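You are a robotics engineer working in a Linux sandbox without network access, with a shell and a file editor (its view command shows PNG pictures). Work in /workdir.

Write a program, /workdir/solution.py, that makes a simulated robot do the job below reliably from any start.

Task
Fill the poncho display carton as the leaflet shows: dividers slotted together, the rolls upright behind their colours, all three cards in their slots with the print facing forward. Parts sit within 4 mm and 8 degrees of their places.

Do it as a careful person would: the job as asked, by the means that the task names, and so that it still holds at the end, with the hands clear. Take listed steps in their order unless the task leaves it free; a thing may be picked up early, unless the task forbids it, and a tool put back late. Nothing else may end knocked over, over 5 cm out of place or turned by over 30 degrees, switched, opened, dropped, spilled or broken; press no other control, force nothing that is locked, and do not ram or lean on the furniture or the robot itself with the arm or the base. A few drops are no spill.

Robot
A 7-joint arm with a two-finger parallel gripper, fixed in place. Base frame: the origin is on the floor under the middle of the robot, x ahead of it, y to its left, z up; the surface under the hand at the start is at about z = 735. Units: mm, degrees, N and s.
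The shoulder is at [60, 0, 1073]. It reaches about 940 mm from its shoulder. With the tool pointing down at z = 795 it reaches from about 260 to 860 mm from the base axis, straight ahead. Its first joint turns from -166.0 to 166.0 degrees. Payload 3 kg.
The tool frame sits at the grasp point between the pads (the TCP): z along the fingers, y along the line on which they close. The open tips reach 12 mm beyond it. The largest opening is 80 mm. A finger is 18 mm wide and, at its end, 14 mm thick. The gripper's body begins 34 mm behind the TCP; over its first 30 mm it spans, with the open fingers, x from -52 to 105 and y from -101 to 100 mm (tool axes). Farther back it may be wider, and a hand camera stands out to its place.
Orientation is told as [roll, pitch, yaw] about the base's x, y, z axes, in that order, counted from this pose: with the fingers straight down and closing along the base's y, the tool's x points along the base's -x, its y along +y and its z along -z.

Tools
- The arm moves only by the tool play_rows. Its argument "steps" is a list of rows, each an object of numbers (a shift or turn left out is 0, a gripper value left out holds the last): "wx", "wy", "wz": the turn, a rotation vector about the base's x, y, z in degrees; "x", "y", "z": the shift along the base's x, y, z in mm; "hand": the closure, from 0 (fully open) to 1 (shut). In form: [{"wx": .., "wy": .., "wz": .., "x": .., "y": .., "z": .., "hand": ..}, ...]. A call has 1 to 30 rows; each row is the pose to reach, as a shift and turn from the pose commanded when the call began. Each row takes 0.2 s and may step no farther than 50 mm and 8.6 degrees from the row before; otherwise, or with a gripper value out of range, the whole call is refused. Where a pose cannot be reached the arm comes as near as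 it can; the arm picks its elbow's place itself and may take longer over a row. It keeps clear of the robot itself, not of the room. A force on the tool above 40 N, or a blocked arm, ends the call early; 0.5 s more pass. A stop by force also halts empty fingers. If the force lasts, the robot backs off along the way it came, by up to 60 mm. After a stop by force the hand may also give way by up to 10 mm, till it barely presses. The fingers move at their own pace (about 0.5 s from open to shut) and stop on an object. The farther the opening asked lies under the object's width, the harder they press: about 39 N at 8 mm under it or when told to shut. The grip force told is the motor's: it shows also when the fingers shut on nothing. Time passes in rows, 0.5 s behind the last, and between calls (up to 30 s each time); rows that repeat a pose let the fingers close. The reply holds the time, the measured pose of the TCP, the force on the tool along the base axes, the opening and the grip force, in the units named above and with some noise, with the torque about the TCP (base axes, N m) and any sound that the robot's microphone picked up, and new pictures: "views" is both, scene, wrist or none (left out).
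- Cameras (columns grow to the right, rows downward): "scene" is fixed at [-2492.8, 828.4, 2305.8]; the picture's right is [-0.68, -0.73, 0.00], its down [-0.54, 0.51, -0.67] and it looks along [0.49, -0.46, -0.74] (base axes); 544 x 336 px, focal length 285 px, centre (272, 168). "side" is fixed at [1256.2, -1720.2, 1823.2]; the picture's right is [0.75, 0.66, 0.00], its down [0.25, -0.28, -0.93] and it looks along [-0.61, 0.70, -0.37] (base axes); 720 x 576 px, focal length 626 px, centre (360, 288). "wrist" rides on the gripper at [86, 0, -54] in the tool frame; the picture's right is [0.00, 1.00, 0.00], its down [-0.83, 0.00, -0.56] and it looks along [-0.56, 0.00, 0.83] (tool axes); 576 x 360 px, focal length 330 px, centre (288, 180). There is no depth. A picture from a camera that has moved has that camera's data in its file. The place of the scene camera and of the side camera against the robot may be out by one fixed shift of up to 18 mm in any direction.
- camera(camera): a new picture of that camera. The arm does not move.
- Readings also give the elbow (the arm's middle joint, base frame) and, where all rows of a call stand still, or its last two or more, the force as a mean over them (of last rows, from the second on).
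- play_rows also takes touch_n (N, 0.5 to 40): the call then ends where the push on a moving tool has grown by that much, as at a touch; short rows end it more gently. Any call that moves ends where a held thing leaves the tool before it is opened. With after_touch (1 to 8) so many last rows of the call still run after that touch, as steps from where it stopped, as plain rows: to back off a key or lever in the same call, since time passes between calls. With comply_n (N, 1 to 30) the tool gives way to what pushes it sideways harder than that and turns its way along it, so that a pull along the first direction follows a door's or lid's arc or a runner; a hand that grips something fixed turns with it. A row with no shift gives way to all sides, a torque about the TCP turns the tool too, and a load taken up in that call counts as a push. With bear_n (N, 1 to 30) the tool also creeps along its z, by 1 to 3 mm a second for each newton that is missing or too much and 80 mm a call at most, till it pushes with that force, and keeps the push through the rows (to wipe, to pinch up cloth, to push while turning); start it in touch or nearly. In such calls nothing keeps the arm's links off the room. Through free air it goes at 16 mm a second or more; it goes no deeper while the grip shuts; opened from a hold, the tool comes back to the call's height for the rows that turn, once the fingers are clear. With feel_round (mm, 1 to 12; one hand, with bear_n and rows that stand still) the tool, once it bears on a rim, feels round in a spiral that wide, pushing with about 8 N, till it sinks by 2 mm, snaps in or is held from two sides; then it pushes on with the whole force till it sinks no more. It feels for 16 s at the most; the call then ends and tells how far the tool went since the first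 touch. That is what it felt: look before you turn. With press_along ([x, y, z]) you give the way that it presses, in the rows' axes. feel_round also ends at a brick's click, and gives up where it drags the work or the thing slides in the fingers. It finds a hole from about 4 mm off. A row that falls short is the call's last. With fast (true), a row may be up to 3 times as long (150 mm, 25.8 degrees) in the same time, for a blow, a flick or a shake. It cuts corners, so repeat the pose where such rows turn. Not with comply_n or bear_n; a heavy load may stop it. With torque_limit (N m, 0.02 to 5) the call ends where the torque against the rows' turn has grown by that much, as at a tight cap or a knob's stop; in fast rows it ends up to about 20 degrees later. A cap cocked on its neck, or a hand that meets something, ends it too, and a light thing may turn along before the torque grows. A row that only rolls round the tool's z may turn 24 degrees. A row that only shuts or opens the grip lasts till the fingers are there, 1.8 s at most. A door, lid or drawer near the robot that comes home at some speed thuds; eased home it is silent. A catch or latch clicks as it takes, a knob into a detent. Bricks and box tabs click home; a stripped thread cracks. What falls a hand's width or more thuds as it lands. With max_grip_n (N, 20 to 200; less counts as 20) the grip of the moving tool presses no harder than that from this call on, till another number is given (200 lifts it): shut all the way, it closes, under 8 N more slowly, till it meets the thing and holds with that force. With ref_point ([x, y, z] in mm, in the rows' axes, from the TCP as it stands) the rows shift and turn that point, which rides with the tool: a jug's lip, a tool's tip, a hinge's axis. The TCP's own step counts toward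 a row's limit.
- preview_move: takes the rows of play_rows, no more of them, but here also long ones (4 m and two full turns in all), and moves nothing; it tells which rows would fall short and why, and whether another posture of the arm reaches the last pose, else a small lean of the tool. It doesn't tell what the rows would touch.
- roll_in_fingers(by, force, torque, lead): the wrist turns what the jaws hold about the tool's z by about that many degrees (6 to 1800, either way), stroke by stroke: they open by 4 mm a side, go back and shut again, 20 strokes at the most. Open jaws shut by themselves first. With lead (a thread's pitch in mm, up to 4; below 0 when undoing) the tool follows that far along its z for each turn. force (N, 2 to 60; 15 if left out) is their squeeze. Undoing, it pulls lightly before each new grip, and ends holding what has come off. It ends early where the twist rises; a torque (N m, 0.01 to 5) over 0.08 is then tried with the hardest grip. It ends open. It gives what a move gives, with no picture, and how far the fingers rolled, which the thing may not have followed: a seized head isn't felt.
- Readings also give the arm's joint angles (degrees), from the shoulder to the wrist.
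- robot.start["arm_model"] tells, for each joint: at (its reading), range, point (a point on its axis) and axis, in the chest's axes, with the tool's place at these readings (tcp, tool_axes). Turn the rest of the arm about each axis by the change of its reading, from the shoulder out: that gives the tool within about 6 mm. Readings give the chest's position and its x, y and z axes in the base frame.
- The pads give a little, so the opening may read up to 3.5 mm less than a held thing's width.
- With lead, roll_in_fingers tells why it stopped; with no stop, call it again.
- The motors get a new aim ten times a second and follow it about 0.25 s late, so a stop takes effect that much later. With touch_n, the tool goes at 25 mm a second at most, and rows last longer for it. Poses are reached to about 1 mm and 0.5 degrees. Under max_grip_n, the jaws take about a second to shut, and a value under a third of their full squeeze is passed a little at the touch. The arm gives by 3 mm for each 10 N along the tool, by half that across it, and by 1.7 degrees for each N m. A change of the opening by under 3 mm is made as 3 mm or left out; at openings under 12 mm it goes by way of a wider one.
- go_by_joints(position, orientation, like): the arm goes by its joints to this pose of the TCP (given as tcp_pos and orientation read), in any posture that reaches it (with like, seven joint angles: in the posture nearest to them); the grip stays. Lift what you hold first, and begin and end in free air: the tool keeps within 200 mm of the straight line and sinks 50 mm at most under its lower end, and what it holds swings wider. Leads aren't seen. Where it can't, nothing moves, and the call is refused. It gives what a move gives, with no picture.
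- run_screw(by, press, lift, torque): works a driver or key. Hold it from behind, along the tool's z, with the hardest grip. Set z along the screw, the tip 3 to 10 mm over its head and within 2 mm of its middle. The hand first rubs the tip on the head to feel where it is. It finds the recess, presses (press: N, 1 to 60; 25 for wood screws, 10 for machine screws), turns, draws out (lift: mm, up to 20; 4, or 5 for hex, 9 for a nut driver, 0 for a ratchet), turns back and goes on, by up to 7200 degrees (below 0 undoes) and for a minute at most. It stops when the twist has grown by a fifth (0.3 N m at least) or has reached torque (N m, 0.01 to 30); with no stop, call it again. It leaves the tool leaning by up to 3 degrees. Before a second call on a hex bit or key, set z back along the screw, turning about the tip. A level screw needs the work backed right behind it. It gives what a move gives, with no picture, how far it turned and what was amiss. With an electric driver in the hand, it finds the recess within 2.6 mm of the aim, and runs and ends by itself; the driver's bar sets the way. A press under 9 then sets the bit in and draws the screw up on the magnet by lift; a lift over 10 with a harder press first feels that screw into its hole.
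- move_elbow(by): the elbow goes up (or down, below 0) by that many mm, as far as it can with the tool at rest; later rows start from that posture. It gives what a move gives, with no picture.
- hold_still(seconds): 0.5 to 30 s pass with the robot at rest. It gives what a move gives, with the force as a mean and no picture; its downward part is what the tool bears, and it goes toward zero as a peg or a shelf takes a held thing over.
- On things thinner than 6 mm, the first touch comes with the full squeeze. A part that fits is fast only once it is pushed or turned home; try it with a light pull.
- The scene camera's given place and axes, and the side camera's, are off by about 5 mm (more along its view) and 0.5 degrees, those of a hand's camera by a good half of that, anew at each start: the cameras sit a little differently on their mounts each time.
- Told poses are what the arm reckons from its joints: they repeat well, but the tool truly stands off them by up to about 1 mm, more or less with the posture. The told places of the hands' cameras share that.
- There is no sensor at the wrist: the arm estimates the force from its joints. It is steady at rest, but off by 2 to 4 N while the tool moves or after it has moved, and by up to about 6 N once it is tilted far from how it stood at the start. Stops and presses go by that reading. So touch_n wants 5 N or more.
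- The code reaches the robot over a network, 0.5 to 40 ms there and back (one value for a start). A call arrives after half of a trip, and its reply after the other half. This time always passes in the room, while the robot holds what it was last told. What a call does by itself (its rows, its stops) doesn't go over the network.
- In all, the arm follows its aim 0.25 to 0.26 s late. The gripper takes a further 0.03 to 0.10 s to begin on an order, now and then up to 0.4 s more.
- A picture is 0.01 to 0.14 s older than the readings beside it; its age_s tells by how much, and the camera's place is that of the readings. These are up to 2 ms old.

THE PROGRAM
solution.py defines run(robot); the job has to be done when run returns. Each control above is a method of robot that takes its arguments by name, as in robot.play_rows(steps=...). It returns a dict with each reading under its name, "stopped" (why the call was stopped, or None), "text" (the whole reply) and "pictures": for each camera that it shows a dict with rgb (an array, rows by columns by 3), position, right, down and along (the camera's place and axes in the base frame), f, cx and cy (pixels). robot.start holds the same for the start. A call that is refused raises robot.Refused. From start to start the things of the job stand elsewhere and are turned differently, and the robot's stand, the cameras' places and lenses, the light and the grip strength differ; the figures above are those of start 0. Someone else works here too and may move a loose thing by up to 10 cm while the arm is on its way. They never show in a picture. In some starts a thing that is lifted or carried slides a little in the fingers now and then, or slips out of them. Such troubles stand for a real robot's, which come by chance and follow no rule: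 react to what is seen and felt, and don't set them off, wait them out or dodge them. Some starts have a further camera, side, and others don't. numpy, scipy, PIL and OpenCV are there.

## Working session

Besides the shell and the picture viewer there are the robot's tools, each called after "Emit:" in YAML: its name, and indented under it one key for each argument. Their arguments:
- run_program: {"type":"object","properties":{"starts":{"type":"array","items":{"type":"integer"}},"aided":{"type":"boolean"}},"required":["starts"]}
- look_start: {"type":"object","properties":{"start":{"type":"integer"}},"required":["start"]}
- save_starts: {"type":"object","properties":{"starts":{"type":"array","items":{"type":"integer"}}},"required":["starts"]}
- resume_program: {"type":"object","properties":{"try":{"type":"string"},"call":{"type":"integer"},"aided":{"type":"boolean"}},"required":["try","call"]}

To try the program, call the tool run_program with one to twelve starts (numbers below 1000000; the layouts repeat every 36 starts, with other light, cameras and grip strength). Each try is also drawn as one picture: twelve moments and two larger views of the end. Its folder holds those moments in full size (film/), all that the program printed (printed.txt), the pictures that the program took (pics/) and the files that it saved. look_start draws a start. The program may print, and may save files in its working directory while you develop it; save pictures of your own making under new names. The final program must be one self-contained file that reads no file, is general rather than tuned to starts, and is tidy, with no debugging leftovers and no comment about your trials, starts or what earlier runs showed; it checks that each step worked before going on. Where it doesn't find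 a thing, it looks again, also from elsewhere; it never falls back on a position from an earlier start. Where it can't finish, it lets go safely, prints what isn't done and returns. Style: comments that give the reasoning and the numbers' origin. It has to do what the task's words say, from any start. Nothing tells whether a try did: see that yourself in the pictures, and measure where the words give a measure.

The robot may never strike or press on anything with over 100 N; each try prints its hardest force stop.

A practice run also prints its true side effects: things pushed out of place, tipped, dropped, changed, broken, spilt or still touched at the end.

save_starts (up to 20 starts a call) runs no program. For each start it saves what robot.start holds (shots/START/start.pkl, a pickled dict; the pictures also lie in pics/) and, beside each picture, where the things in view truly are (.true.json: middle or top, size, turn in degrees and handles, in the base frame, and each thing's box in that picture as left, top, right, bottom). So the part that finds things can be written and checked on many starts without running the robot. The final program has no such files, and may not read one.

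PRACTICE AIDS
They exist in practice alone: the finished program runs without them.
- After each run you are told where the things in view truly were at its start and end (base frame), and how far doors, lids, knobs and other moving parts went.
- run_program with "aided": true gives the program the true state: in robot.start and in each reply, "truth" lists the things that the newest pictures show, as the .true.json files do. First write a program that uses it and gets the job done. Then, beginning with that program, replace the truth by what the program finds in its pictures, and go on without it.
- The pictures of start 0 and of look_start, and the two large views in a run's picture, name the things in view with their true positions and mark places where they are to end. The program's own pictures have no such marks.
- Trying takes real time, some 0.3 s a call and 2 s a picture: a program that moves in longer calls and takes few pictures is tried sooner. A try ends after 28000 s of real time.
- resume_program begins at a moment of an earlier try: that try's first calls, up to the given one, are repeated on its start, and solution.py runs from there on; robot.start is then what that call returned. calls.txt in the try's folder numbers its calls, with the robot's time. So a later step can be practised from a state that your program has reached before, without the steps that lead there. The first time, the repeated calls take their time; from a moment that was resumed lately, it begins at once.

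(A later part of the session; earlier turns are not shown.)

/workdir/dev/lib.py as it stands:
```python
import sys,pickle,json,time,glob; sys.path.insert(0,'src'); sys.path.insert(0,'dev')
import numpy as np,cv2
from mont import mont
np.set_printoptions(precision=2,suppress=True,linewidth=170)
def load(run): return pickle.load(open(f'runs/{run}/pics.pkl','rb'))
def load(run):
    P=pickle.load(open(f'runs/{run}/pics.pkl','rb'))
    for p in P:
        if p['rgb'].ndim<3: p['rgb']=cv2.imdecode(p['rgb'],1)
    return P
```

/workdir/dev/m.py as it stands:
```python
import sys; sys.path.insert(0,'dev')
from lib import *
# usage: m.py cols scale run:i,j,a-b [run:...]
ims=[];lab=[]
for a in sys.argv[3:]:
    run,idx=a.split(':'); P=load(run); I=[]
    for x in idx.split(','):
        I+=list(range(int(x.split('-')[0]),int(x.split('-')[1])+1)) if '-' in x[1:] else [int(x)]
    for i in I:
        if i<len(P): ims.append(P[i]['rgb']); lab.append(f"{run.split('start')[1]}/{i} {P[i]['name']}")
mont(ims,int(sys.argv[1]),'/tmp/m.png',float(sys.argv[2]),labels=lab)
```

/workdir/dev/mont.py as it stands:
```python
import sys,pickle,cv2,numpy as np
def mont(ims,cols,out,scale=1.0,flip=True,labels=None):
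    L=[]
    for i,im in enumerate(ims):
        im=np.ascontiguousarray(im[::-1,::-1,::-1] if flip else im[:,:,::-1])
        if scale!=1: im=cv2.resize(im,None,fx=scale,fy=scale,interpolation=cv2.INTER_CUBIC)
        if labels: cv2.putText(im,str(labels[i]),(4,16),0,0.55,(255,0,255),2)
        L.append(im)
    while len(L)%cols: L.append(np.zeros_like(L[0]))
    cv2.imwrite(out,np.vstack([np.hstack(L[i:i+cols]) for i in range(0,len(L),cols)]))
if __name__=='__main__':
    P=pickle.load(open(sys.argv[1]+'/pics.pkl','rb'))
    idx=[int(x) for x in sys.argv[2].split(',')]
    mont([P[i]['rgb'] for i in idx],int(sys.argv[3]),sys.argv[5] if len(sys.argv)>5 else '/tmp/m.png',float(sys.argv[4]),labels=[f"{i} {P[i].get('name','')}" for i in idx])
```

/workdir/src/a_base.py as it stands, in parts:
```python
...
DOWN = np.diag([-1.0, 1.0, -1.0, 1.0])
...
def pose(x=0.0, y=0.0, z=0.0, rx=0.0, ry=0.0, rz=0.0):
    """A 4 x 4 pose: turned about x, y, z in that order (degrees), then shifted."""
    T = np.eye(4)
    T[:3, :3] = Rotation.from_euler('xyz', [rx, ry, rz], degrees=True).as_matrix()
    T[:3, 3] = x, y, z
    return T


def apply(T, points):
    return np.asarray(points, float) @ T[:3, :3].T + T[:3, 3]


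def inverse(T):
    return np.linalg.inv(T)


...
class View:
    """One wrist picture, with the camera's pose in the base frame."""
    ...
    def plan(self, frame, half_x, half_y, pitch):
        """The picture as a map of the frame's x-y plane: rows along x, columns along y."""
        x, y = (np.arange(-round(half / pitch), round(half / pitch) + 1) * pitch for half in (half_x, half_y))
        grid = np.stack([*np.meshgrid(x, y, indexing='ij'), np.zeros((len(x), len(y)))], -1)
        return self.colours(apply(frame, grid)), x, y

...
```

View /workdir/runs/011_start0/film.png

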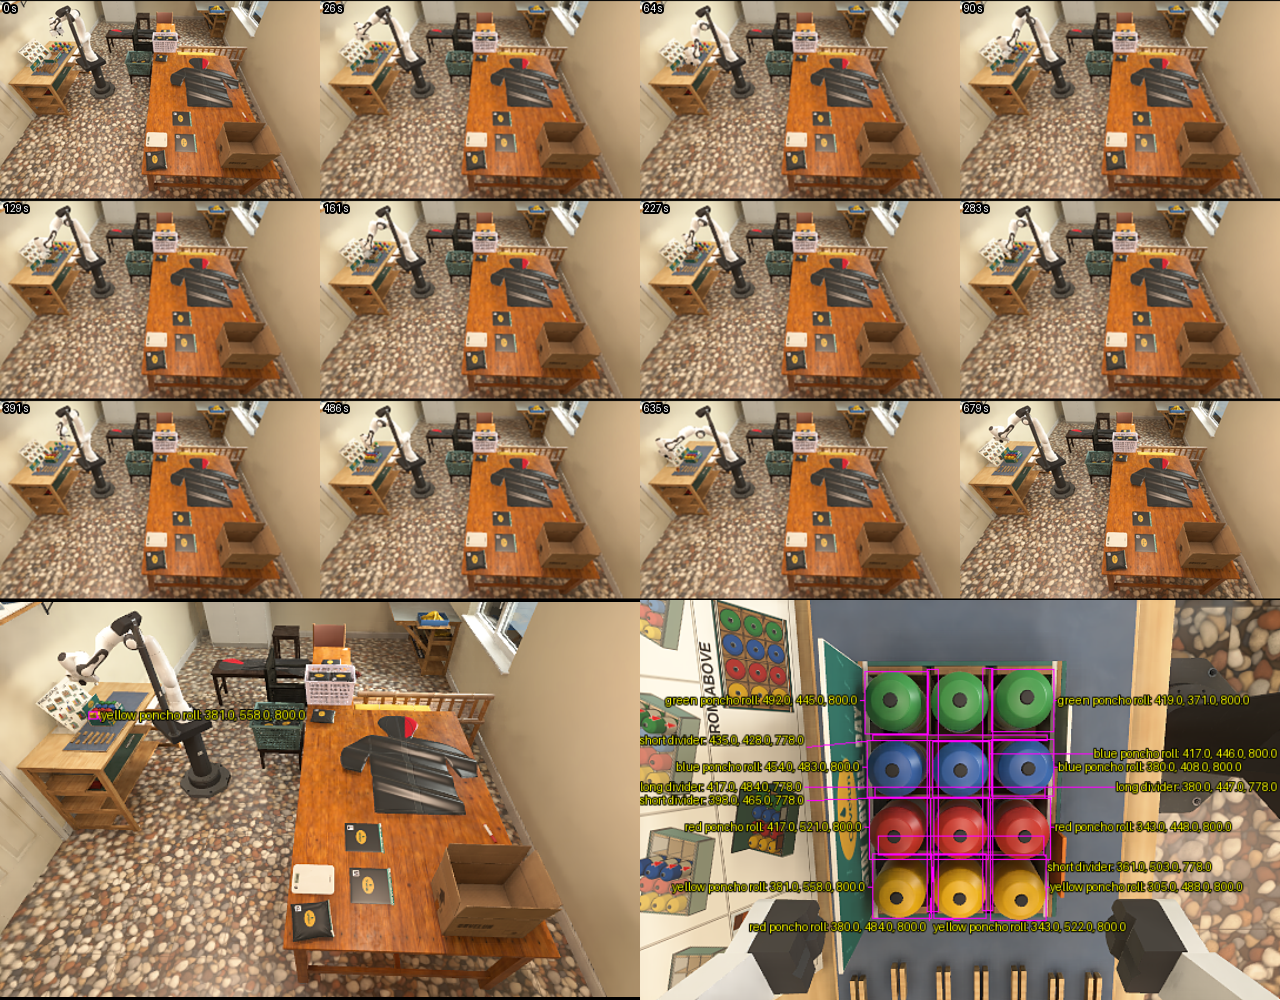

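```bash
cd /workdir; grep -E '##|STOP' runs/011_start0/log.txt | cut -c1-220; python3 -c "
import sys; sys.path.insert(0,'dev')
from lib import *
P=load('011_start0'); print([(i,p['name']) for i,p in enumerate(P)][-28:])"
```

```text
## cal 8 0.18 [-1.68  2.2   2.41] [398.97 469.47 745.35] 44.99
## rack [-0.16 -0.06  0.  ] 0.36
## rolls 12
## sheet long divider [-0.65  0.69  0.  ] 0.36
## grip long divider 0 90 0.00 -35.00
## track 64 [0.16 0.16] -0.03
45 t=81.1 fit_sheet/insert_sheet {'touch_n': 9} p=[ 26.64 -36.35  56.45] F=[1.7, 0.1, 2.6] w=2.3 g=39.0 q3=8.0 STOP: stopped in row 12: the force on the tool changed by as much as was asked; the commanded pose now lies o
## seated long divider [ 0.03 -1.66  0.1 ] [1.7, 0.1, 2.6]
## sheet long divider [-1.21  0.08  0.  ] 0.35
## grip long divider 0 90 0.00 -35.00
## track 64 [-0.77 -1.58] -0.28
70 t=118.8 fit_sheet/insert_sheet {'touch_n': 9} p=[-26.29 -35.93  55.75] F=[0.2, 1.1, 3.4] w=2.3 g=38.8 q3=8.3 STOP: stopped in row 12: the force on the tool changed by as much as was asked; the commanded pose now lies 
## seated long divider [ 0.11 -1.15  0.2 ] [0.2, 1.1, 3.4]
## sheet short divider [-0.62  0.27  0.  ] 0.42
## grip short divider 0 90 0.00 0.00
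## track 67 [-0.56 -0.91] -0.16
95 t=156.8 fit_sheet/insert_sheet {'touch_n': 9} p=[-0.86 53.44 56.15] F=[-3.4, -2.0, 7.2] w=2.3 g=39.2 q3=-4.2 STOP: stopped in row 12: the force on the tool changed by as much as was asked; the commanded pose now lies 
## seated short divider [-0.35 -1.1  -0.2 ] [-3.4, -2.0, 7.2]
## sheet short divider [-0.65  0.    0.  ] 0.45
## grip short divider 0 90 0.00 0.00
## track 66 [-1.19  0.59] 0.47
120 t=194.5 fit_sheet/insert_sheet {'touch_n': 9} p=[-0.64  0.23 55.95] F=[-1.1, -0.5, 3.8] w=2.3 g=38.9 q3=1.5 STOP: stopped in row 12: the force on the tool changed by as much as was asked; the commanded pose now lies 
## seated short divider [-0.14 -0.89  0.1 ] [-1.1, -0.5, 3.8]
## sheet short divider [-0.8  0.2  0. ] 0.49
## grip short divider 0 90 -3.50 0.00
## track 66 [-1.38 -0.  ] 0.17
145 t=231.3 fit_sheet/insert_sheet {'touch_n': 9} p=[ -0.88 -53.01  55.75] F=[-0.8, 1.0, 3.6] w=2.3 g=39.6 q3=-0.7 STOP: stopped in row 12: the force on the tool changed by as much as was asked; the commanded pose now li
## seated short divider [ 0.19 -0.57 -0.19] [-0.8, 1.0, 3.6]
## roll yellow [-0.69 -0.08  0.  ]
## track 52 [-1.62 -0.69] -0.64
163 t=256.9 fit_roll {'touch_n': 9} p=[53.87 79.03 85.05] F=[0.9, 3.7, 2.9] w=45.5 g=23.3 q3=13.0 STOP: stopped in row 14: the force on the tool changed by as much as was asked; the commanded pose now lies on the row's l
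## placed yellow [53.87 79.03 85.05] [0.9, 3.7, 2.9]
## roll yellow [-0.18 -0.56  0.  ]
## track 52 [ 0.05 -0.13] -0.02
180 t=283.1 fit_roll {'touch_n': 9} p=[ 0.68 79.06 84.65] F=[-0.2, 0.7, 1.5] w=44.9 g=22.7 q3=20.4 STOP: stopped in row 14: the force on the tool changed by as much as was asked; the commanded pose now lies on the row's 
## placed yellow [ 0.68 79.06 84.65] [-0.2, 0.7, 1.5]
## roll yellow [-0.27 -0.15  0.  ]
## track 50 [ 0.11 -0.01] 0.01
197 t=308.8 fit_roll {'touch_n': 9} p=[-52.94  79.95  85.05] F=[1.1, 0.5, 2.4] w=45.5 g=23.4 q3=6.7 STOP: stopped in row 14: the force on the tool changed by as much as was asked; the commanded pose now lies on the row's
## placed yellow [-52.94  79.95  85.05] [1.1, 0.5, 2.4]
## roll red [-0.31  0.16  0.  ]
## track 48 [0.07 0.23] 0.00
214 t=333.3 fit_roll {'touch_n': 9} p=[53.59 26.54 85.15] F=[0.0, 1.9, 2.9] w=45.5 g=23.4 q3=3.9 STOP: stopped in row 14: the force on the tool changed by as much as was asked; the commanded pose now lies on the row's li
## placed red [53.59 26.54 85.15] [0.0, 1.9, 2.9]
## roll red [ 0.11 -0.08  0.  ]
## track 48 [-0.06 -0.09] -0.02
231 t=358.6 fit_roll {'touch_n': 9} p=[ 0.54 26.1  85.15] F=[0.1, 1.5, 2.9] w=44.6 g=23.1 q3=16.6 STOP: stopped in row 14: the force on the tool changed by as much as was asked; the commanded pose now lies on the row's l
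## placed red [ 0.54 26.1  85.15] [0.1, 1.5, 2.9]
## roll red [-0.12  0.29  0.  ]
## track 48 [-0.06 -0.04] -0.01
248 t=384.4 fit_roll {'touch_n': 9} p=[-52.23  26.3   85.15] F=[0.5, 1.6, 2.5] w=45.5 g=22.9 q3=11.7 STOP: stopped in row 14: the force on the tool changed by as much as was asked; the commanded pose now lies on the row'
## placed red [-52.23  26.3   85.15] [0.5, 1.6, 2.5]
## roll blue [-0.42 -0.43  0.  ]
## track 48 [0.02 0.05] 0.01
265 t=408.9 fit_roll {'touch_n': 9} p=[ 53.52 -27.03  85.35] F=[0.9, 1.8, 1.7] w=45.2 g=22.9 q3=12.6 STOP: stopped in row 14: the force on the tool changed by as much as was asked; the commanded pose now lies on the row'
## placed blue [ 53.52 -27.03  85.35] [0.9, 1.8, 1.7]
## roll blue [-0.25  0.11  0.  ]
## track 44 [ 0.16 -0.19] 0.01
282 t=433.9 fit_roll {'touch_n': 9} p=[  0.53 -26.4   84.25] F=[-2.2, 1.2, 4.3] w=45.5 g=23.9 q3=2.6 STOP: stopped in row 14: the force on the tool changed by as much as was asked; the commanded pose now lies on the row'
## placed blue [  0.53 -26.4   84.25] [-2.2, 1.2, 4.3]
## roll blue [-0.1   0.06  0.  ]
## track 44 [-0.08  0.16] -0.00
299 t=459.0 fit_roll {'touch_n': 9} p=[-52.14 -27.3   84.45] F=[1.3, -0.2, 4.7] w=44.9 g=22.9 q3=2.4 STOP: stopped in row 14: the force on the tool changed by as much as was asked; the commanded pose now lies on the row'
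## placed blue [-52.14 -27.3   84.45] [1.3, -0.2, 4.7]
## roll green [-0.19 -0.01  0.  ]
## track 44 [0.2 0.1] 0.01
316 t=485.7 fit_roll {'touch_n': 9} p=[ 53.27 -79.73  85.15] F=[-2.1, -0.6, 4.0] w=45.2 g=23.4 q3=10.8 STOP: stopped in row 14: the force on the tool changed by as much as was asked; the commanded pose now lies on the ro
## placed green [ 53.27 -79.73  85.15] [-2.1, -0.6, 4.0]
## roll green [-0.12  0.19  0.  ]
## track 39 [-0.06 -0.04] -0.02
333 t=509.0 fit_roll {'touch_n': 9} p=[  0.53 -79.93  84.95] F=[-0.8, 0.5, 2.1] w=45.5 g=23.1 q3=0.2 STOP: stopped in row 14: the force on the tool changed by as much as was asked; the commanded pose now lies on the row'
## placed green [  0.53 -79.93  84.95] [-0.8, 0.5, 2.1]
## roll green [ 0.07 -0.18  0.  ]
## track 38 [0.02 0.15] 0.01
350 t=534.8 fit_roll {'touch_n': 9} p=[-52.32 -79.9   85.25] F=[-1.5, 1.1, 3.1] w=44.6 g=23.2 q3=0.3 STOP: stopped in row 14: the force on the tool changed by as much as was asked; the commanded pose now lies on the row'
## placed green [-52.32 -79.9   85.25] [-1.5, 1.1, 3.1]
## sheet header card [ 7.89 -1.21  0.  ] 0.48
## grip header card 0 90 0.00 0.00
## track 24 [-0.02  0.16] 0.04
380 t=575.3 fit_sheet/insert_sheet {'touch_n': 7} p=[ 84.63  -4.17 183.25] F=[-2.1, 1.7, 2.1] w=2.3 g=39.2 q3=3.5 STOP: stopped in row 8: the force on the tool changed by as much as was asked; the commanded pose now lies
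## missed header card 0
385 t=581.9 fit_sheet/insert_sheet {'touch_n': 9} p=[ 84.81  -0.85 152.05] F=[0.4, 0.3, 2.5] w=2.3 g=39.4 q3=3.2 STOP: stopped in row 6: the force on the tool changed by as much as was asked; the commanded pose now lies 
## seated header card [ 1.01 -0.58  3.2 ] [0.4, 0.3, 2.5]
## sheet ONE SIZE card [-2.82  0.39  0.  ] 0.60
## grip ONE SIZE card 0 90 0.00 0.00
## track 34 [ 0.04 -0.22] -0.01
408 t=614.0 fit_sheet/insert_sheet {'touch_n': 7} p=[-84.18 -62.02 127.75] F=[-0.6, -0.6, 2.9] w=2.3 g=38.8 q3=-2.3 STOP: stopped in row 7: the force on the tool changed by as much as was asked; the commanded pose now li
## missed ONE SIZE card 0
413 t=620.3 fit_sheet/insert_sheet {'touch_n': 9} p=[-82.55 -55.08 105.85] F=[-0.5, 1.5, 3.6] w=2.3 g=38.8 q3=-4.5 STOP: stopped in row 4: the force on the tool changed by as much as was asked; the commanded pose now lie
## seated ONE SIZE card [ 1.35 -0.06 13.2 ] [-0.5, 1.5, 3.6]
## sheet NEW card [-2.47  0.15  0.  ] 0.58
## grip NEW card 0 90 0.00 0.00
## track 17 [ 0.04 -0.04] 0.11
436 t=653.5 fit_sheet/insert_sheet {'touch_n': 7} p=[-83.11  47.1  127.45] F=[-2.9, 1.0, 1.4] w=2.3 g=39.6 q3=2.0 STOP: stopped in row 8: the force on the tool changed by as much as was asked; the commanded pose now lies
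## missed NEW card 0
439 t=656.5 fit_sheet/insert_sheet {'touch_n': 7} p=[-83.74  46.31 127.55] F=[-0.7, 0.8, 2.2] w=2.3 g=39.1 q3=2.7 STOP: stopped in row 4: the force on the tool changed by as much as was asked; the commanded pose now lies
## missed NEW card 0.80
442 t=659.9 fit_sheet/insert_sheet {'touch_n': 7} p=[-84.25  47.65 127.35] F=[-1.4, 1.4, 4.1] w=2.3 g=38.9 q3=2.8 STOP: stopped in row 5: the force on the tool changed by as much as was asked; the commanded pose now lies
## missed NEW card -0.80
447 t=666.8 fit_sheet/insert_sheet {'touch_n': 9} p=[-82.82  53.53  95.65] F=[-1.3, 0.5, 2.5] w=2.3 g=38.7 q3=0.0 STOP: stopped in row 6: the force on the tool changed by as much as was asked; the commanded pose now lies
## seated NEW card [ 1.4  -0.86  2.8 ] [-1.3, 0.5, 2.5]
[(97, 'find_sheet_at'), (98, 'take_sheet'), (99, 'take_sheet'), (100, 'insert_sheet'), (101, 'insert_sheet'), (102, 'insert_sheet'), (103, 'insert_sheet'), (104, 'insert_sheet'), (105, 'find_sheet_at'), (106, 'take_sheet'), (107, 'take_sheet'), (108, 'insert_sheet'), (109, 'insert_sheet'), (110, 'insert_sheet'), (111, 'insert_sheet'), (112, 'insert_sheet'), (113, 'find_sheet_at'), (114, 'take_sheet'), (115, 'take_sheet'), (116, 'insert_sheet'), (117, 'insert_sheet'), (118, 'insert_sheet'), (119, 'insert_sheet'), (120, 'insert_sheet'), (121, 'insert_sheet'), (122, 'insert_sheet'), (123, 'look_at'), (124, 'look_at')]
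```

```bash
cd /workdir; python3 dev/m.py 3 1.0 011_start0:95-106
```

```text
(no output)
```

View /tmp/m.png

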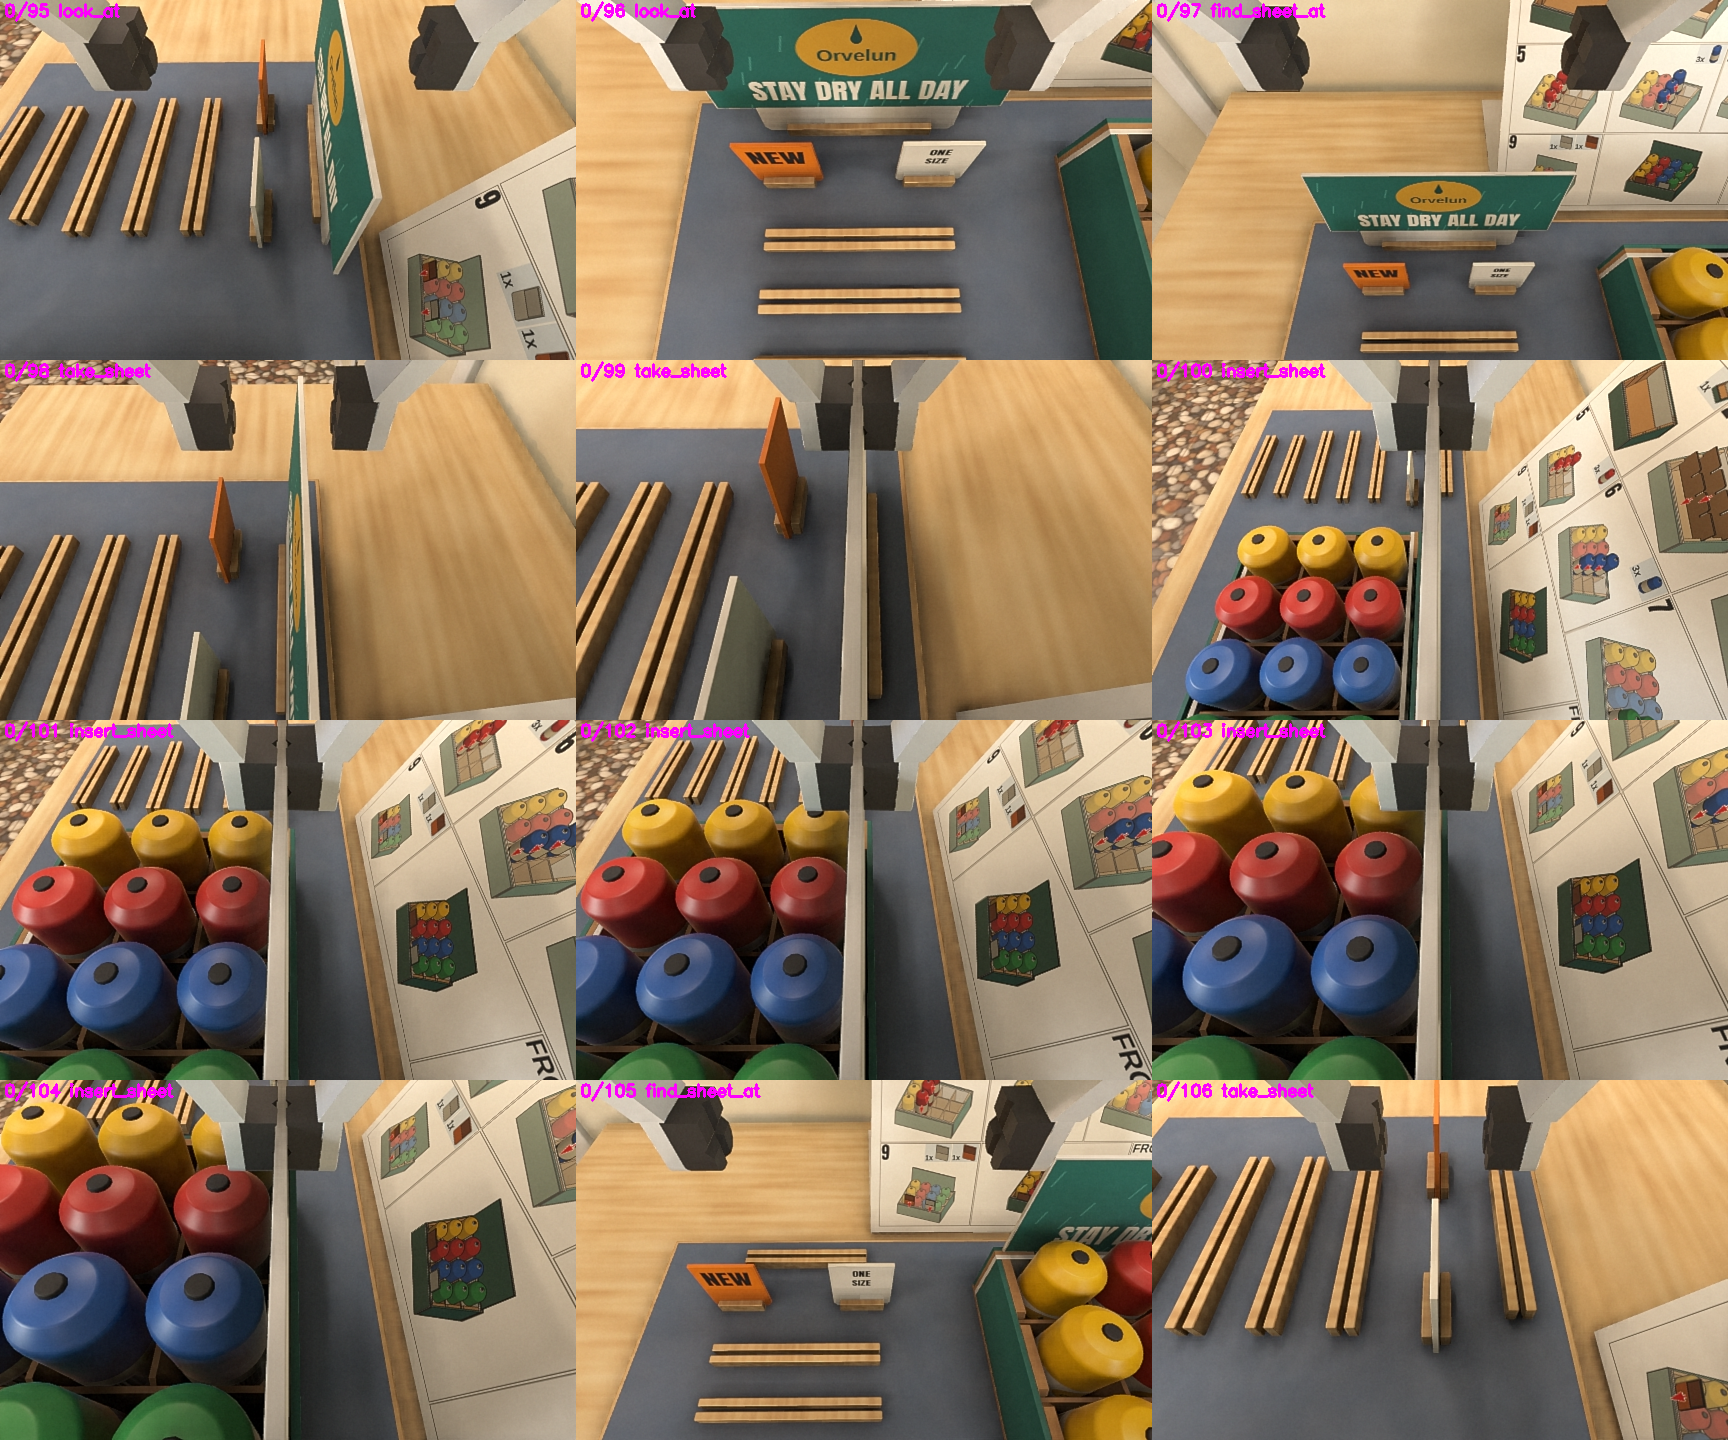

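```bash
cd /workdir; python3 dev/m.py 3 1.0 011_start0:107-112,116,120-124; cp /tmp/m.png /tmp/m2.png
```

```text
(no output)
```

View /tmp/m2.png

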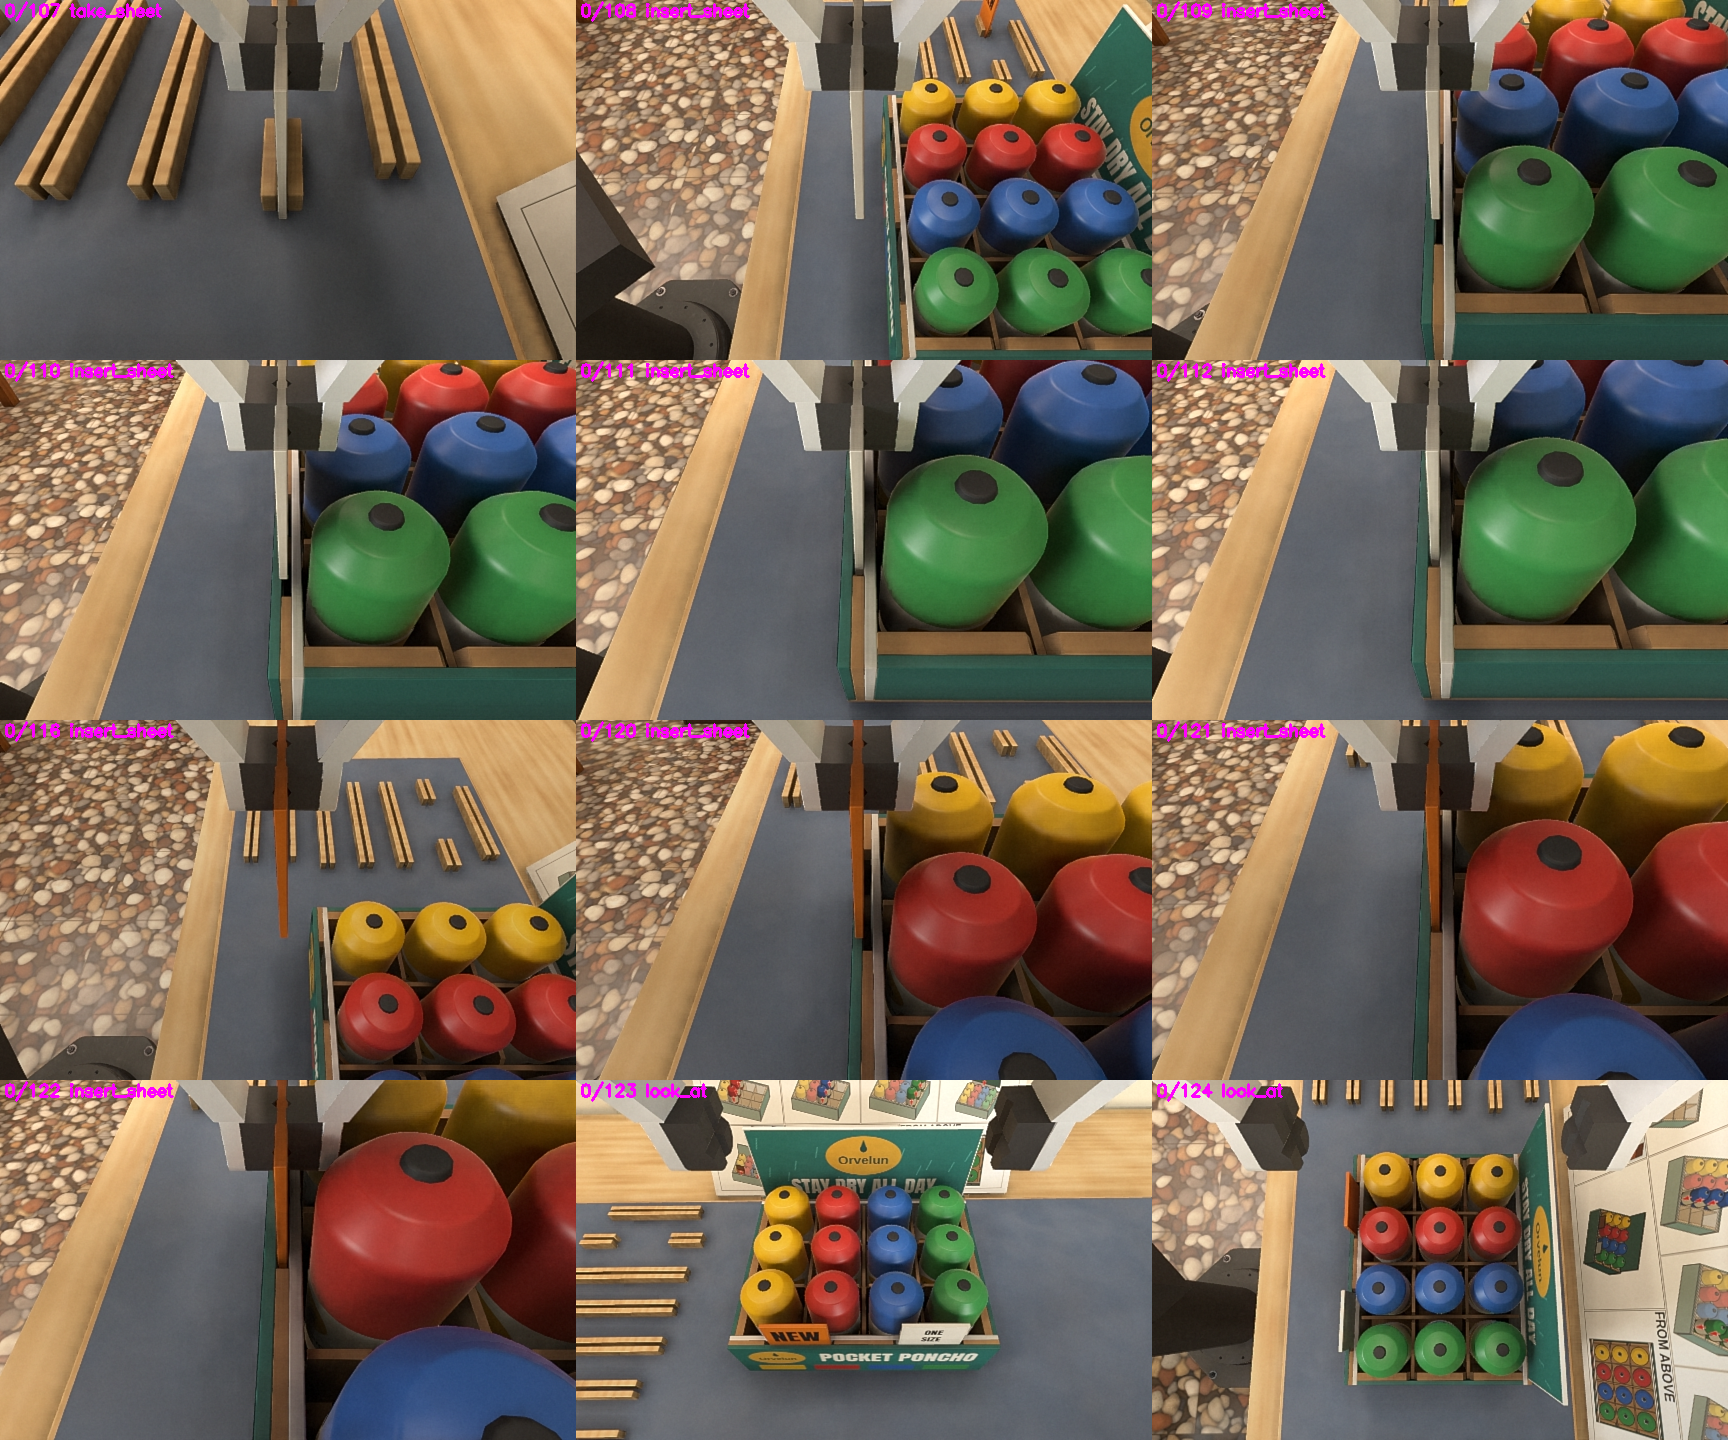

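```bash
cd /workdir; sed -n '/header card \[ 7/,$p' runs/011_start0/log.txt | grep -v -E 'look_at|find_sheet' | sed 's/STOP.*/STOP/; s/fit_sheet\///' | cut -c1-170 | head -90
```

```text
## sheet header card [ 7.89 -1.21  0.  ] 0.48
## grip header card 0 90 0.00 0.00
366 t=554.0 take_sheet/set_jaws {'max_grip_n': 200} p=[ 56.2  278.22 283.35] F=[-1.0, 0.8, 1.5] w=29.7 g=0.0 q3=-0.6
367 t=556.9 take_sheet/go/swing  p=[116.39 277.4  230.25] F=[-0.4, -0.1, 1.3] w=29.7 g=0.1 q3=1.7
368 t=557.8 take_sheet/go  p=[116.53 276.98 178.05] F=[-1.1, 0.6, 1.5] w=29.7 g=0.1 q3=2.0
369 t=558.8 take_sheet/look  p=[116.39 277.12 178.25] F=[-1.8, 0.9, 1.5] w=29.7 g=0.0 q3=2.0 PIC 98
370 t=561.9 take_sheet {'touch_n': 8} p=[115.82 276.83 117.65] F=[0.0, -0.4, 0.9] w=29.7 g=0.1 q3=2.4
371 t=562.9 take_sheet/set_jaws {'max_grip_n': 40} p=[116.04 276.91 117.85] F=[1.1, 0.4, 1.1] w=2.3 g=38.9 q3=2.4
372 t=563.8 take_sheet/look  p=[116.18 276.91 117.85] F=[1.2, 0.6, 1.0] w=2.3 g=38.9 q3=2.3 PIC 99
373 t=565.0 take_sheet  p=[116.53 276.98 134.35] F=[-1.1, 2.7, 1.0] w=2.3 g=39.1 q3=2.5
374 t=565.9 take_sheet  p=[115.96 277.26 158.25] F=[-0.8, 2.9, 1.3] w=2.3 g=39.5 q3=2.8
375 t=566.8 insert_sheet/go  p=[115.26 276.26 229.25] F=[-0.3, 0.7, 1.4] w=2.3 g=39.2 q3=3.4
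376 t=569.3 insert_sheet/go/swing  p=[109.62   0.71 290.35] F=[-1.6, 1.0, 2.1] w=2.3 g=38.8 q3=2.0
377 t=571.0 insert_sheet/look  p=[108.35  -0.43 290.25] F=[-1.8, 1.7, 1.5] w=2.3 g=38.7 q3=2.0 PIC 100
## track 24 [-0.02  0.16] 0.04
378 t=572.2 insert_sheet  p=[ 84.2   -3.89 195.45] F=[-1.6, 0.0, 1.2] w=2.3 g=38.5 q3=3.5
379 t=573.1 insert_sheet/look  p=[ 84.27  -4.25 195.75] F=[-1.4, 0.1, 1.1] w=2.3 g=39.0 q3=3.5 PIC 101
380 t=575.3 insert_sheet {'touch_n': 7} p=[ 84.63  -4.17 183.25] F=[-2.1, 1.7, 2.1] w=2.3 g=39.2 q3=3.5 STOP
## missed header card 0
381 t=576.0 insert_sheet  p=[ 83.43  -5.39 187.85] F=[-1.3, 1.6, 1.6] w=2.3 g=39.0 q3=3.7
382 t=577.0 insert_sheet/look  p=[ 83.5   -5.03 187.85] F=[-1.2, 1.6, 1.6] w=2.3 g=39.1 q3=3.7 PIC 102
383 t=579.1 insert_sheet {'touch_n': 7} p=[ 84.46  -1.2  167.85] F=[-0.7, 1.2, 1.2] w=2.3 g=39.5 q3=3.1
384 t=580.1 insert_sheet/look  p=[ 84.46  -1.2  168.25] F=[-0.8, 1.3, 1.1] w=2.3 g=39.0 q3=3.1 PIC 103
385 t=581.9 insert_sheet {'touch_n': 9} p=[ 84.81  -0.85 152.05] F=[0.4, 0.3, 2.5] w=2.3 g=39.4 q3=3.2 STOP
## seated header card [ 1.01 -0.58  3.2 ] [0.4, 0.3, 2.5]
386 t=582.8 insert_sheet/look  p=[ 83.83  -1.7  151.65] F=[0.6, 0.9, 0.7] w=2.3 g=39.3 q3=3.2 PIC 104
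387 t=583.8 let_go/set_jaws {'max_grip_n': 200} p=[ 83.83  -1.7  151.65] F=[0.4, 0.4, 0.8] w=14.2 g=0.0 q3=3.2
388 t=585.0 let_go  p=[ 83.54  -1.71 176.25] F=[-0.9, 1.5, 0.6] w=14.2 g=0.0 q3=3.5
## sheet ONE SIZE card [-2.82  0.39  0.  ] 0.60
## grip ONE SIZE card 0 90 0.00 0.00
394 t=593.2 take_sheet/set_jaws {'max_grip_n': 200} p=[ 12.7  222.82 227.25] F=[1.3, 0.4, 1.5] w=30.0 g=0.0 q3=-1.2
395 t=596.1 take_sheet/go/swing  p=[ 72.52 222.92 229.55] F=[-1.0, 0.3, -2.6] w=30.0 g=0.1 q3=2.3
396 t=597.3 take_sheet/go  p=[ 72.6  222.99 122.35] F=[-0.6, 2.6, 1.6] w=30.0 g=0.1 q3=3.1
397 t=598.2 take_sheet/look  p=[ 72.45 223.28 121.95] F=[-1.3, 2.1, 0.0] w=30.0 g=0.0 q3=3.1 PIC 106
398 t=601.4 take_sheet {'touch_n': 8} p=[ 73.02 223.    61.55] F=[-1.6, 0.9, 2.4] w=30.0 g=0.1 q3=3.3
399 t=602.3 take_sheet/set_jaws {'max_grip_n': 40} p=[ 72.52 223.06  61.65] F=[-1.7, 0.6, 1.8] w=2.3 g=39.5 q3=3.4
400 t=603.3 take_sheet/look  p=[ 72.52 223.06  61.65] F=[-2.0, 0.1, 1.9] w=2.3 g=39.0 q3=3.4 PIC 107
401 t=604.4 take_sheet  p=[ 72.31 223.13  78.35] F=[-1.8, 1.6, -2.5] w=2.3 g=39.2 q3=1.9
402 t=605.2 take_sheet  p=[ 72.1  223.06 101.45] F=[-1.5, 1.6, -0.5] w=2.3 g=39.1 q3=2.2
403 t=606.5 insert_sheet/go  p=[ 72.17 222.71 229.45] F=[-0.6, 2.1, -0.1] w=2.3 g=39.1 q3=3.8
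404 t=608.9 insert_sheet/go/swing  p=[-109.39  -55.51  234.45] F=[1.6, 1.8, -1.6] w=2.3 g=39.9 q3=-3.9
405 t=609.9 insert_sheet/look  p=[-109.11  -55.23  234.45] F=[1.7, 1.7, -1.6] w=2.3 g=38.8 q3=-3.9 PIC 108
## track 34 [ 0.04 -0.22] -0.01
406 t=611.0 insert_sheet  p=[-84.25 -62.52 138.95] F=[0.2, 0.0, 0.4] w=2.3 g=38.9 q3=-2.7
407 t=612.0 insert_sheet/look  p=[-84.46 -62.73 138.95] F=[-0.7, 1.5, 1.5] w=2.3 g=38.9 q3=-2.7 PIC 109
408 t=614.0 insert_sheet {'touch_n': 7} p=[-84.18 -62.02 127.75] F=[-0.6, -0.6, 2.9] w=2.3 g=38.8 q3=-2.3 STOP
## missed ONE SIZE card 0
409 t=614.8 insert_sheet  p=[-83.61 -62.16 131.75] F=[-1.8, 1.5, 0.7] w=2.3 g=38.8 q3=-2.4
410 t=615.7 insert_sheet/look  p=[-83.61 -62.16 131.55] F=[-2.5, 1.3, 0.5] w=2.3 g=38.8 q3=-2.4 PIC 110
411 t=618.0 insert_sheet {'touch_n': 7} p=[-82.62 -55.29 112.05] F=[0.0, 1.7, 2.9] w=2.3 g=39.0 q3=-4.8
412 t=619.0 insert_sheet/look  p=[-82.62 -55.29 112.15] F=[0.1, 1.8, 2.8] w=2.3 g=38.9 q3=-4.8 PIC 111
413 t=620.3 insert_sheet {'touch_n': 9} p=[-82.55 -55.08 105.85] F=[-0.5, 1.5, 3.6] w=2.3 g=38.8 q3=-4.5 STOP
## seated ONE SIZE card [ 1.35 -0.06 13.2 ] [-0.5, 1.5, 3.6]
414 t=621.3 insert_sheet/look  p=[-82.55 -55.08 105.85] F=[-0.4, 1.6, 2.8] w=2.3 g=38.7 q3=-4.5 PIC 112
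415 t=622.2 let_go/set_jaws {'max_grip_n': 200} p=[-82.55 -55.08 106.35] F=[0.0, 1.6, 2.9] w=14.2 g=0.1 q3=-4.5
416 t=623.4 let_go  p=[-83.18 -55.3  130.25] F=[-0.3, 0.4, 0.3] w=14.2 g=0.2 q3=-4.5
## sheet NEW card [-2.47  0.15  0.  ] 0.58
## grip NEW card 0 90 0.00 0.00
422 t=631.9 take_sheet/set_jaws {'max_grip_n': 200} p=[ 11.83 333.14 226.75] F=[-0.5, 1.6, 2.5] w=30.4 g=0.1 q3=-3.8
423 t=634.8 take_sheet/go/swing  p=[ 71.87 333.18 229.95] F=[-1.6, 0.5, 1.2] w=30.4 g=0.2 q3=3.6
424 t=636.0 take_sheet/go  p=[ 71.73 332.75 122.85] F=[0.8, 1.2, 0.3] w=30.4 g=0.0 q3=1.7
425 t=637.0 take_sheet/look  p=[ 71.24 332.82 122.05] F=[1.7, -0.4, 0.5] w=30.4 g=0.0 q3=1.8 PIC 114
426 t=640.1 take_sheet {'touch_n': 8} p=[ 71.59 332.89  61.95] F=[0.7, 0.9, -0.5] w=30.4 g=0.0 q3=2.1
427 t=641.1 take_sheet/set_jaws {'max_grip_n': 40} p=[ 71.31 332.89  61.95] F=[-0.6, 0.3, 0.2] w=2.3 g=39.2 q3=2.2
428 t=642.0 take_sheet/look  p=[ 71.31 332.89  61.85] F=[-0.9, 0.3, 0.2] w=2.3 g=39.1 q3=2.3 PIC 115
429 t=643.2 take_sheet  p=[ 71.59 333.18  78.05] F=[-1.2, 0.8, 0.3] w=2.3 g=39.0 q3=2.4
430 t=644.0 take_sheet  p=[ 71.1  332.54 101.55] F=[-2.0, 1.0, 0.3] w=2.3 g=39.4 q3=2.6
431 t=645.3 insert_sheet/go  p=[ 71.38 332.96 229.75] F=[-2.4, 1.2, 1.5] w=2.3 g=39.2 q3=3.9
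432 t=648.2 insert_sheet/go/swing  p=[-108.77   54.22  234.35] F=[0.1, -0.1, 0.3] w=2.3 g=39.3 q3=0.2
433 t=649.2 insert_sheet/look  p=[-108.78   54.64  234.45] F=[0.0, -0.1, 0.4] w=2.3 g=38.8 q3=0.2 PIC 116
## track 17 [ 0.04 -0.04] 0.11
434 t=650.4 insert_sheet  p=[-83.97  48.36 138.85] F=[-0.9, 0.8, 0.7] w=2.3 g=39.2 q3=1.9
435 t=651.3 insert_sheet/look  p=[-83.97  48.22 139.05] F=[-1.7, 1.0, -0.3] w=2.3 g=39.5 q3=1.8 PIC 117
436 t=653.5 insert_sheet {'touch_n': 7} p=[-83.11  47.1  127.45] F=[-2.9, 1.0, 1.4] w=2.3 g=39.6 q3=2.0 STOP
## missed NEW card 0
437 t=654.3 insert_sheet  p=[-85.36  46.09 129.85] F=[-1.3, 0.5, -0.1] w=2.3 g=39.0 q3=2.6
438 t=655.2 insert_sheet/look  p=[-85.15  46.16 130.15] F=[-1.9, 0.7, -0.6] w=2.3 g=39.3 q3=2.6 PIC 118
439 t=656.5 insert_sheet {'touch_n': 7} p=[-83.74  46.31 127.55] F=[-0.7, 0.8, 2.2] w=2.3 g=39.1 q3=2.7 STOP
## missed NEW card 0.80
440 t=657.3 insert_sheet  p=[-83.47  48.15 131.95] F=[-1.2, 2.0, 0.5] w=2.3 g=39.2 q3=2.8
441 t=658.2 insert_sheet/look  p=[-83.48  48.58 131.65] F=[-1.5, 1.4, 0.9] w=2.3 g=39.3 q3=2.8 PIC 119
442 t=659.9 insert_sheet {'touch_n': 7} p=[-84.25  47.65 127.35] F=[-1.4, 1.4, 4.1] w=2.3 g=38.9 q3=2.8 STOP
## missed NEW card -0.80
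443 t=660.6 insert_sheet  p=[-86.14  46.01 129.65] F=[0.4, 3.0, -1.1] w=2.3 g=38.9 q3=2.8
444 t=661.6 insert_sheet/look  p=[-85.93  46.08 129.75] F=[0.4, 2.9, -1.4] w=2.3 g=39.7 q3=2.8 PIC 120
445 t=664.1 insert_sheet {'touch_n': 7} p=[-83.52  53.39 110.75] F=[-0.4, 2.9, 2.0] w=2.3 g=39.0 q3=-0.3
446 t=665.1 insert_sheet/look  p=[-83.52  53.39 110.75] F=[-0.2, 2.2, 0.9] w=2.3 g=39.3 q3=-0.3 PIC 121
447 t=666.8 insert_sheet {'touch_n': 9} p=[-82.82  53.53  95.65] F=[-1.3, 0.5, 2.5] w=2.3 g=38.7 q3=0.0 STOP
## seated NEW card [ 1.4  -0.86  2.8 ] [-1.3, 0.5, 2.5]
448 t=667.7 insert_sheet/look  p=[-82.96  53.53  95.65] F=[-1.4, 0.5, 1.8] w=2.3 g=39.0 q3=0.0 PIC 122
```

```bash
cd /workdir; cat > /tmp/t.py <<'EOF'
import sys; sys.path.insert(0,'dev')
from lib import *
exec(open('src/a_base.py').read()+open('src/b_find.py').read())
P=load('011_start0')
ims=[]
for i,v0 in ((109,-55),(110,-55),(111,-55),(112,-55),(117,55),(118,55),(120,55),(121,55),(122,55)):
    p=P[i]; v=View(p,p['mount'])
    c,x,y=v.plan(p['bench']@pose(-84,v0-22,63),12,40,0.125)
    im=np.nan_to_num(c).transpose(1,0,2)[::-1].clip(0,255).astype(np.uint8).copy()
    for u in (-6,-2,2,6):
        k=int((u+12)*8); im[::8,k]=(255,0,255)
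    for w in range(-40,41,10):
        im[int((40-w)*8),:10]=(255,255,0)
    ims.append(im)
cv2.imwrite('/tmp/m.png',np.hstack(ims)[...,::-1])
EOF
python3 /tmp/t.py
```

```text
(no output)
```

View /tmp/m.png

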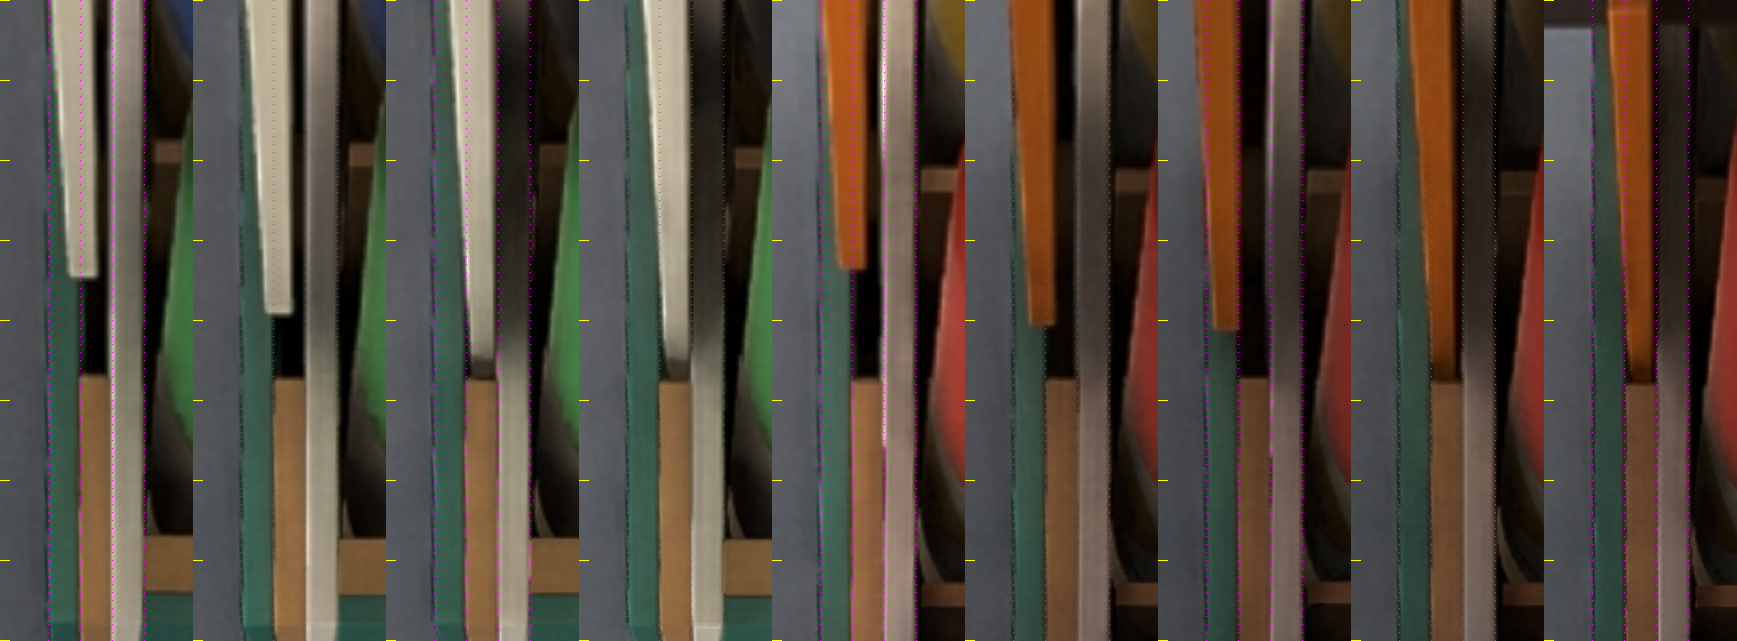

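```bash
cd /workdir; cat > /tmp/t.py <<'EOF'
import sys; sys.path.insert(0,'dev')
from lib import *
exec(open('src/a_base.py').read()+open('src/b_find.py').read())
P=load('011_start0')
ims=[]
def ang(T): return Rotation.from_matrix(T[:3,:3]).as_euler('xyz',degrees=True)
for i in (107,108,109,110,111,112,115,116,117,118,120,121,122):
    p=P[i]; v=View(p,p['mount'])
    T=inverse(p['bench'])@p['tool']
    print(i,T[:3,3],ang(pose(rz=-90)@T@DOWN), apply(T,[26,0,62]))
    # plane x=26 in tool frame
    fr=p['tool']@pose(26,0,28,ry=-90)
    c,x,y=v.plan(fr,45,6,0.1)
    im=np.nan_to_num(c).clip(0,255).astype(np.uint8).copy()
    for u in (-1.5,1.5):
        k=int((u+6)*10); im[::8,k]=(255,0,255)
    for z in (-4,62): im[int((z-28+45)*10),::4]=(0,255,255)
    ims.append(im)
cv2.imwrite('/tmp/m.png',np.hstack(ims)[...,::-1])
print(apply(inverse(p['tool']),v.camera[:3,3]), ang(p['mount']))
EOF
python3 /tmp/t.py; grep -m3 'STOP' runs/011_start0/calls.txt | cut -c1-400; tail -3 runs/011_start0/calls.txt | cut -c1-400; grep -m3 -i 'commanded pose' -r runs/00[4-8]*/printed.txt | cut -c1-500 | head -5
```

```text
107 [ 72.52 223.06  61.65] [ 0.2 -0.1  0.6] [ 72.58 197.17  -0.4 ]
108 [-109.11  -55.23  234.45] [0.2 0.  0. ] [-109.32  -81.23  172.45]
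109 [-84.46 -62.73 138.95] [-0.   -6.3   0.31] [-84.35 -81.77  74.47]
110 [-83.61 -62.16 131.55] [ 0.5  -6.2   0.21] [-84.08 -81.31  67.11]
111 [-82.62 -55.29 112.15] [0.3  0.   0.11] [-82.89 -81.29  50.15]
112 [-82.55 -55.08 105.85] [0.3  0.   0.11] [-82.82 -81.08  43.85]
115 [ 71.31 332.89  61.85] [0.3  0.   0.71] [ 71.31 306.89  -0.15]
116 [-108.78   54.64  234.45] [0.2  0.2  0.21] [-108.9    28.43  172.54]
117 [-83.97  48.22 139.05] [ 0.4  -6.    0.01] [-84.4   28.84  74.67]
118 [-85.15  46.16 130.15] [-0.   -6.7   0.51] [-84.99  27.57  65.54]
120 [-85.93  46.08 129.75] [ 0.1  -6.3   0.31] [-85.93  27.04  65.27]
121 [-83.52  53.39 110.75] [ 0.1  -0.3   0.31] [-83.49  27.71  48.61]
122 [-82.96  53.53  95.65] [ 0.1  -0.3   0.31] [-82.92  27.86  33.51]
[ 83.1   -1.03 -52.49] [0.02 0.12 0.09]
454 675.8 s play_rows
455 678.3 s go_by_joints
456 679.2 s play_rows
runs/007_start18/printed.txt:STOP stopped in row 1: the force on the tool changed by as much as was asked; the commanded pose now lies on the row's line, as far along as the tool got
runs/007_start18/printed.txt:in pos [591.85 -84.85 800.8 ] e [0.35 0.15 3.8 ] [0.  0.  0.1] F [ 0.14 -0.14  1.5 ] T [ 0.22  0.12 -0.07] w 2.4 26.5 stopped in row 1: the force on the tool changed by as much as was asked; the commanded pose now lies on the row's line, as far along as the tool got None
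```

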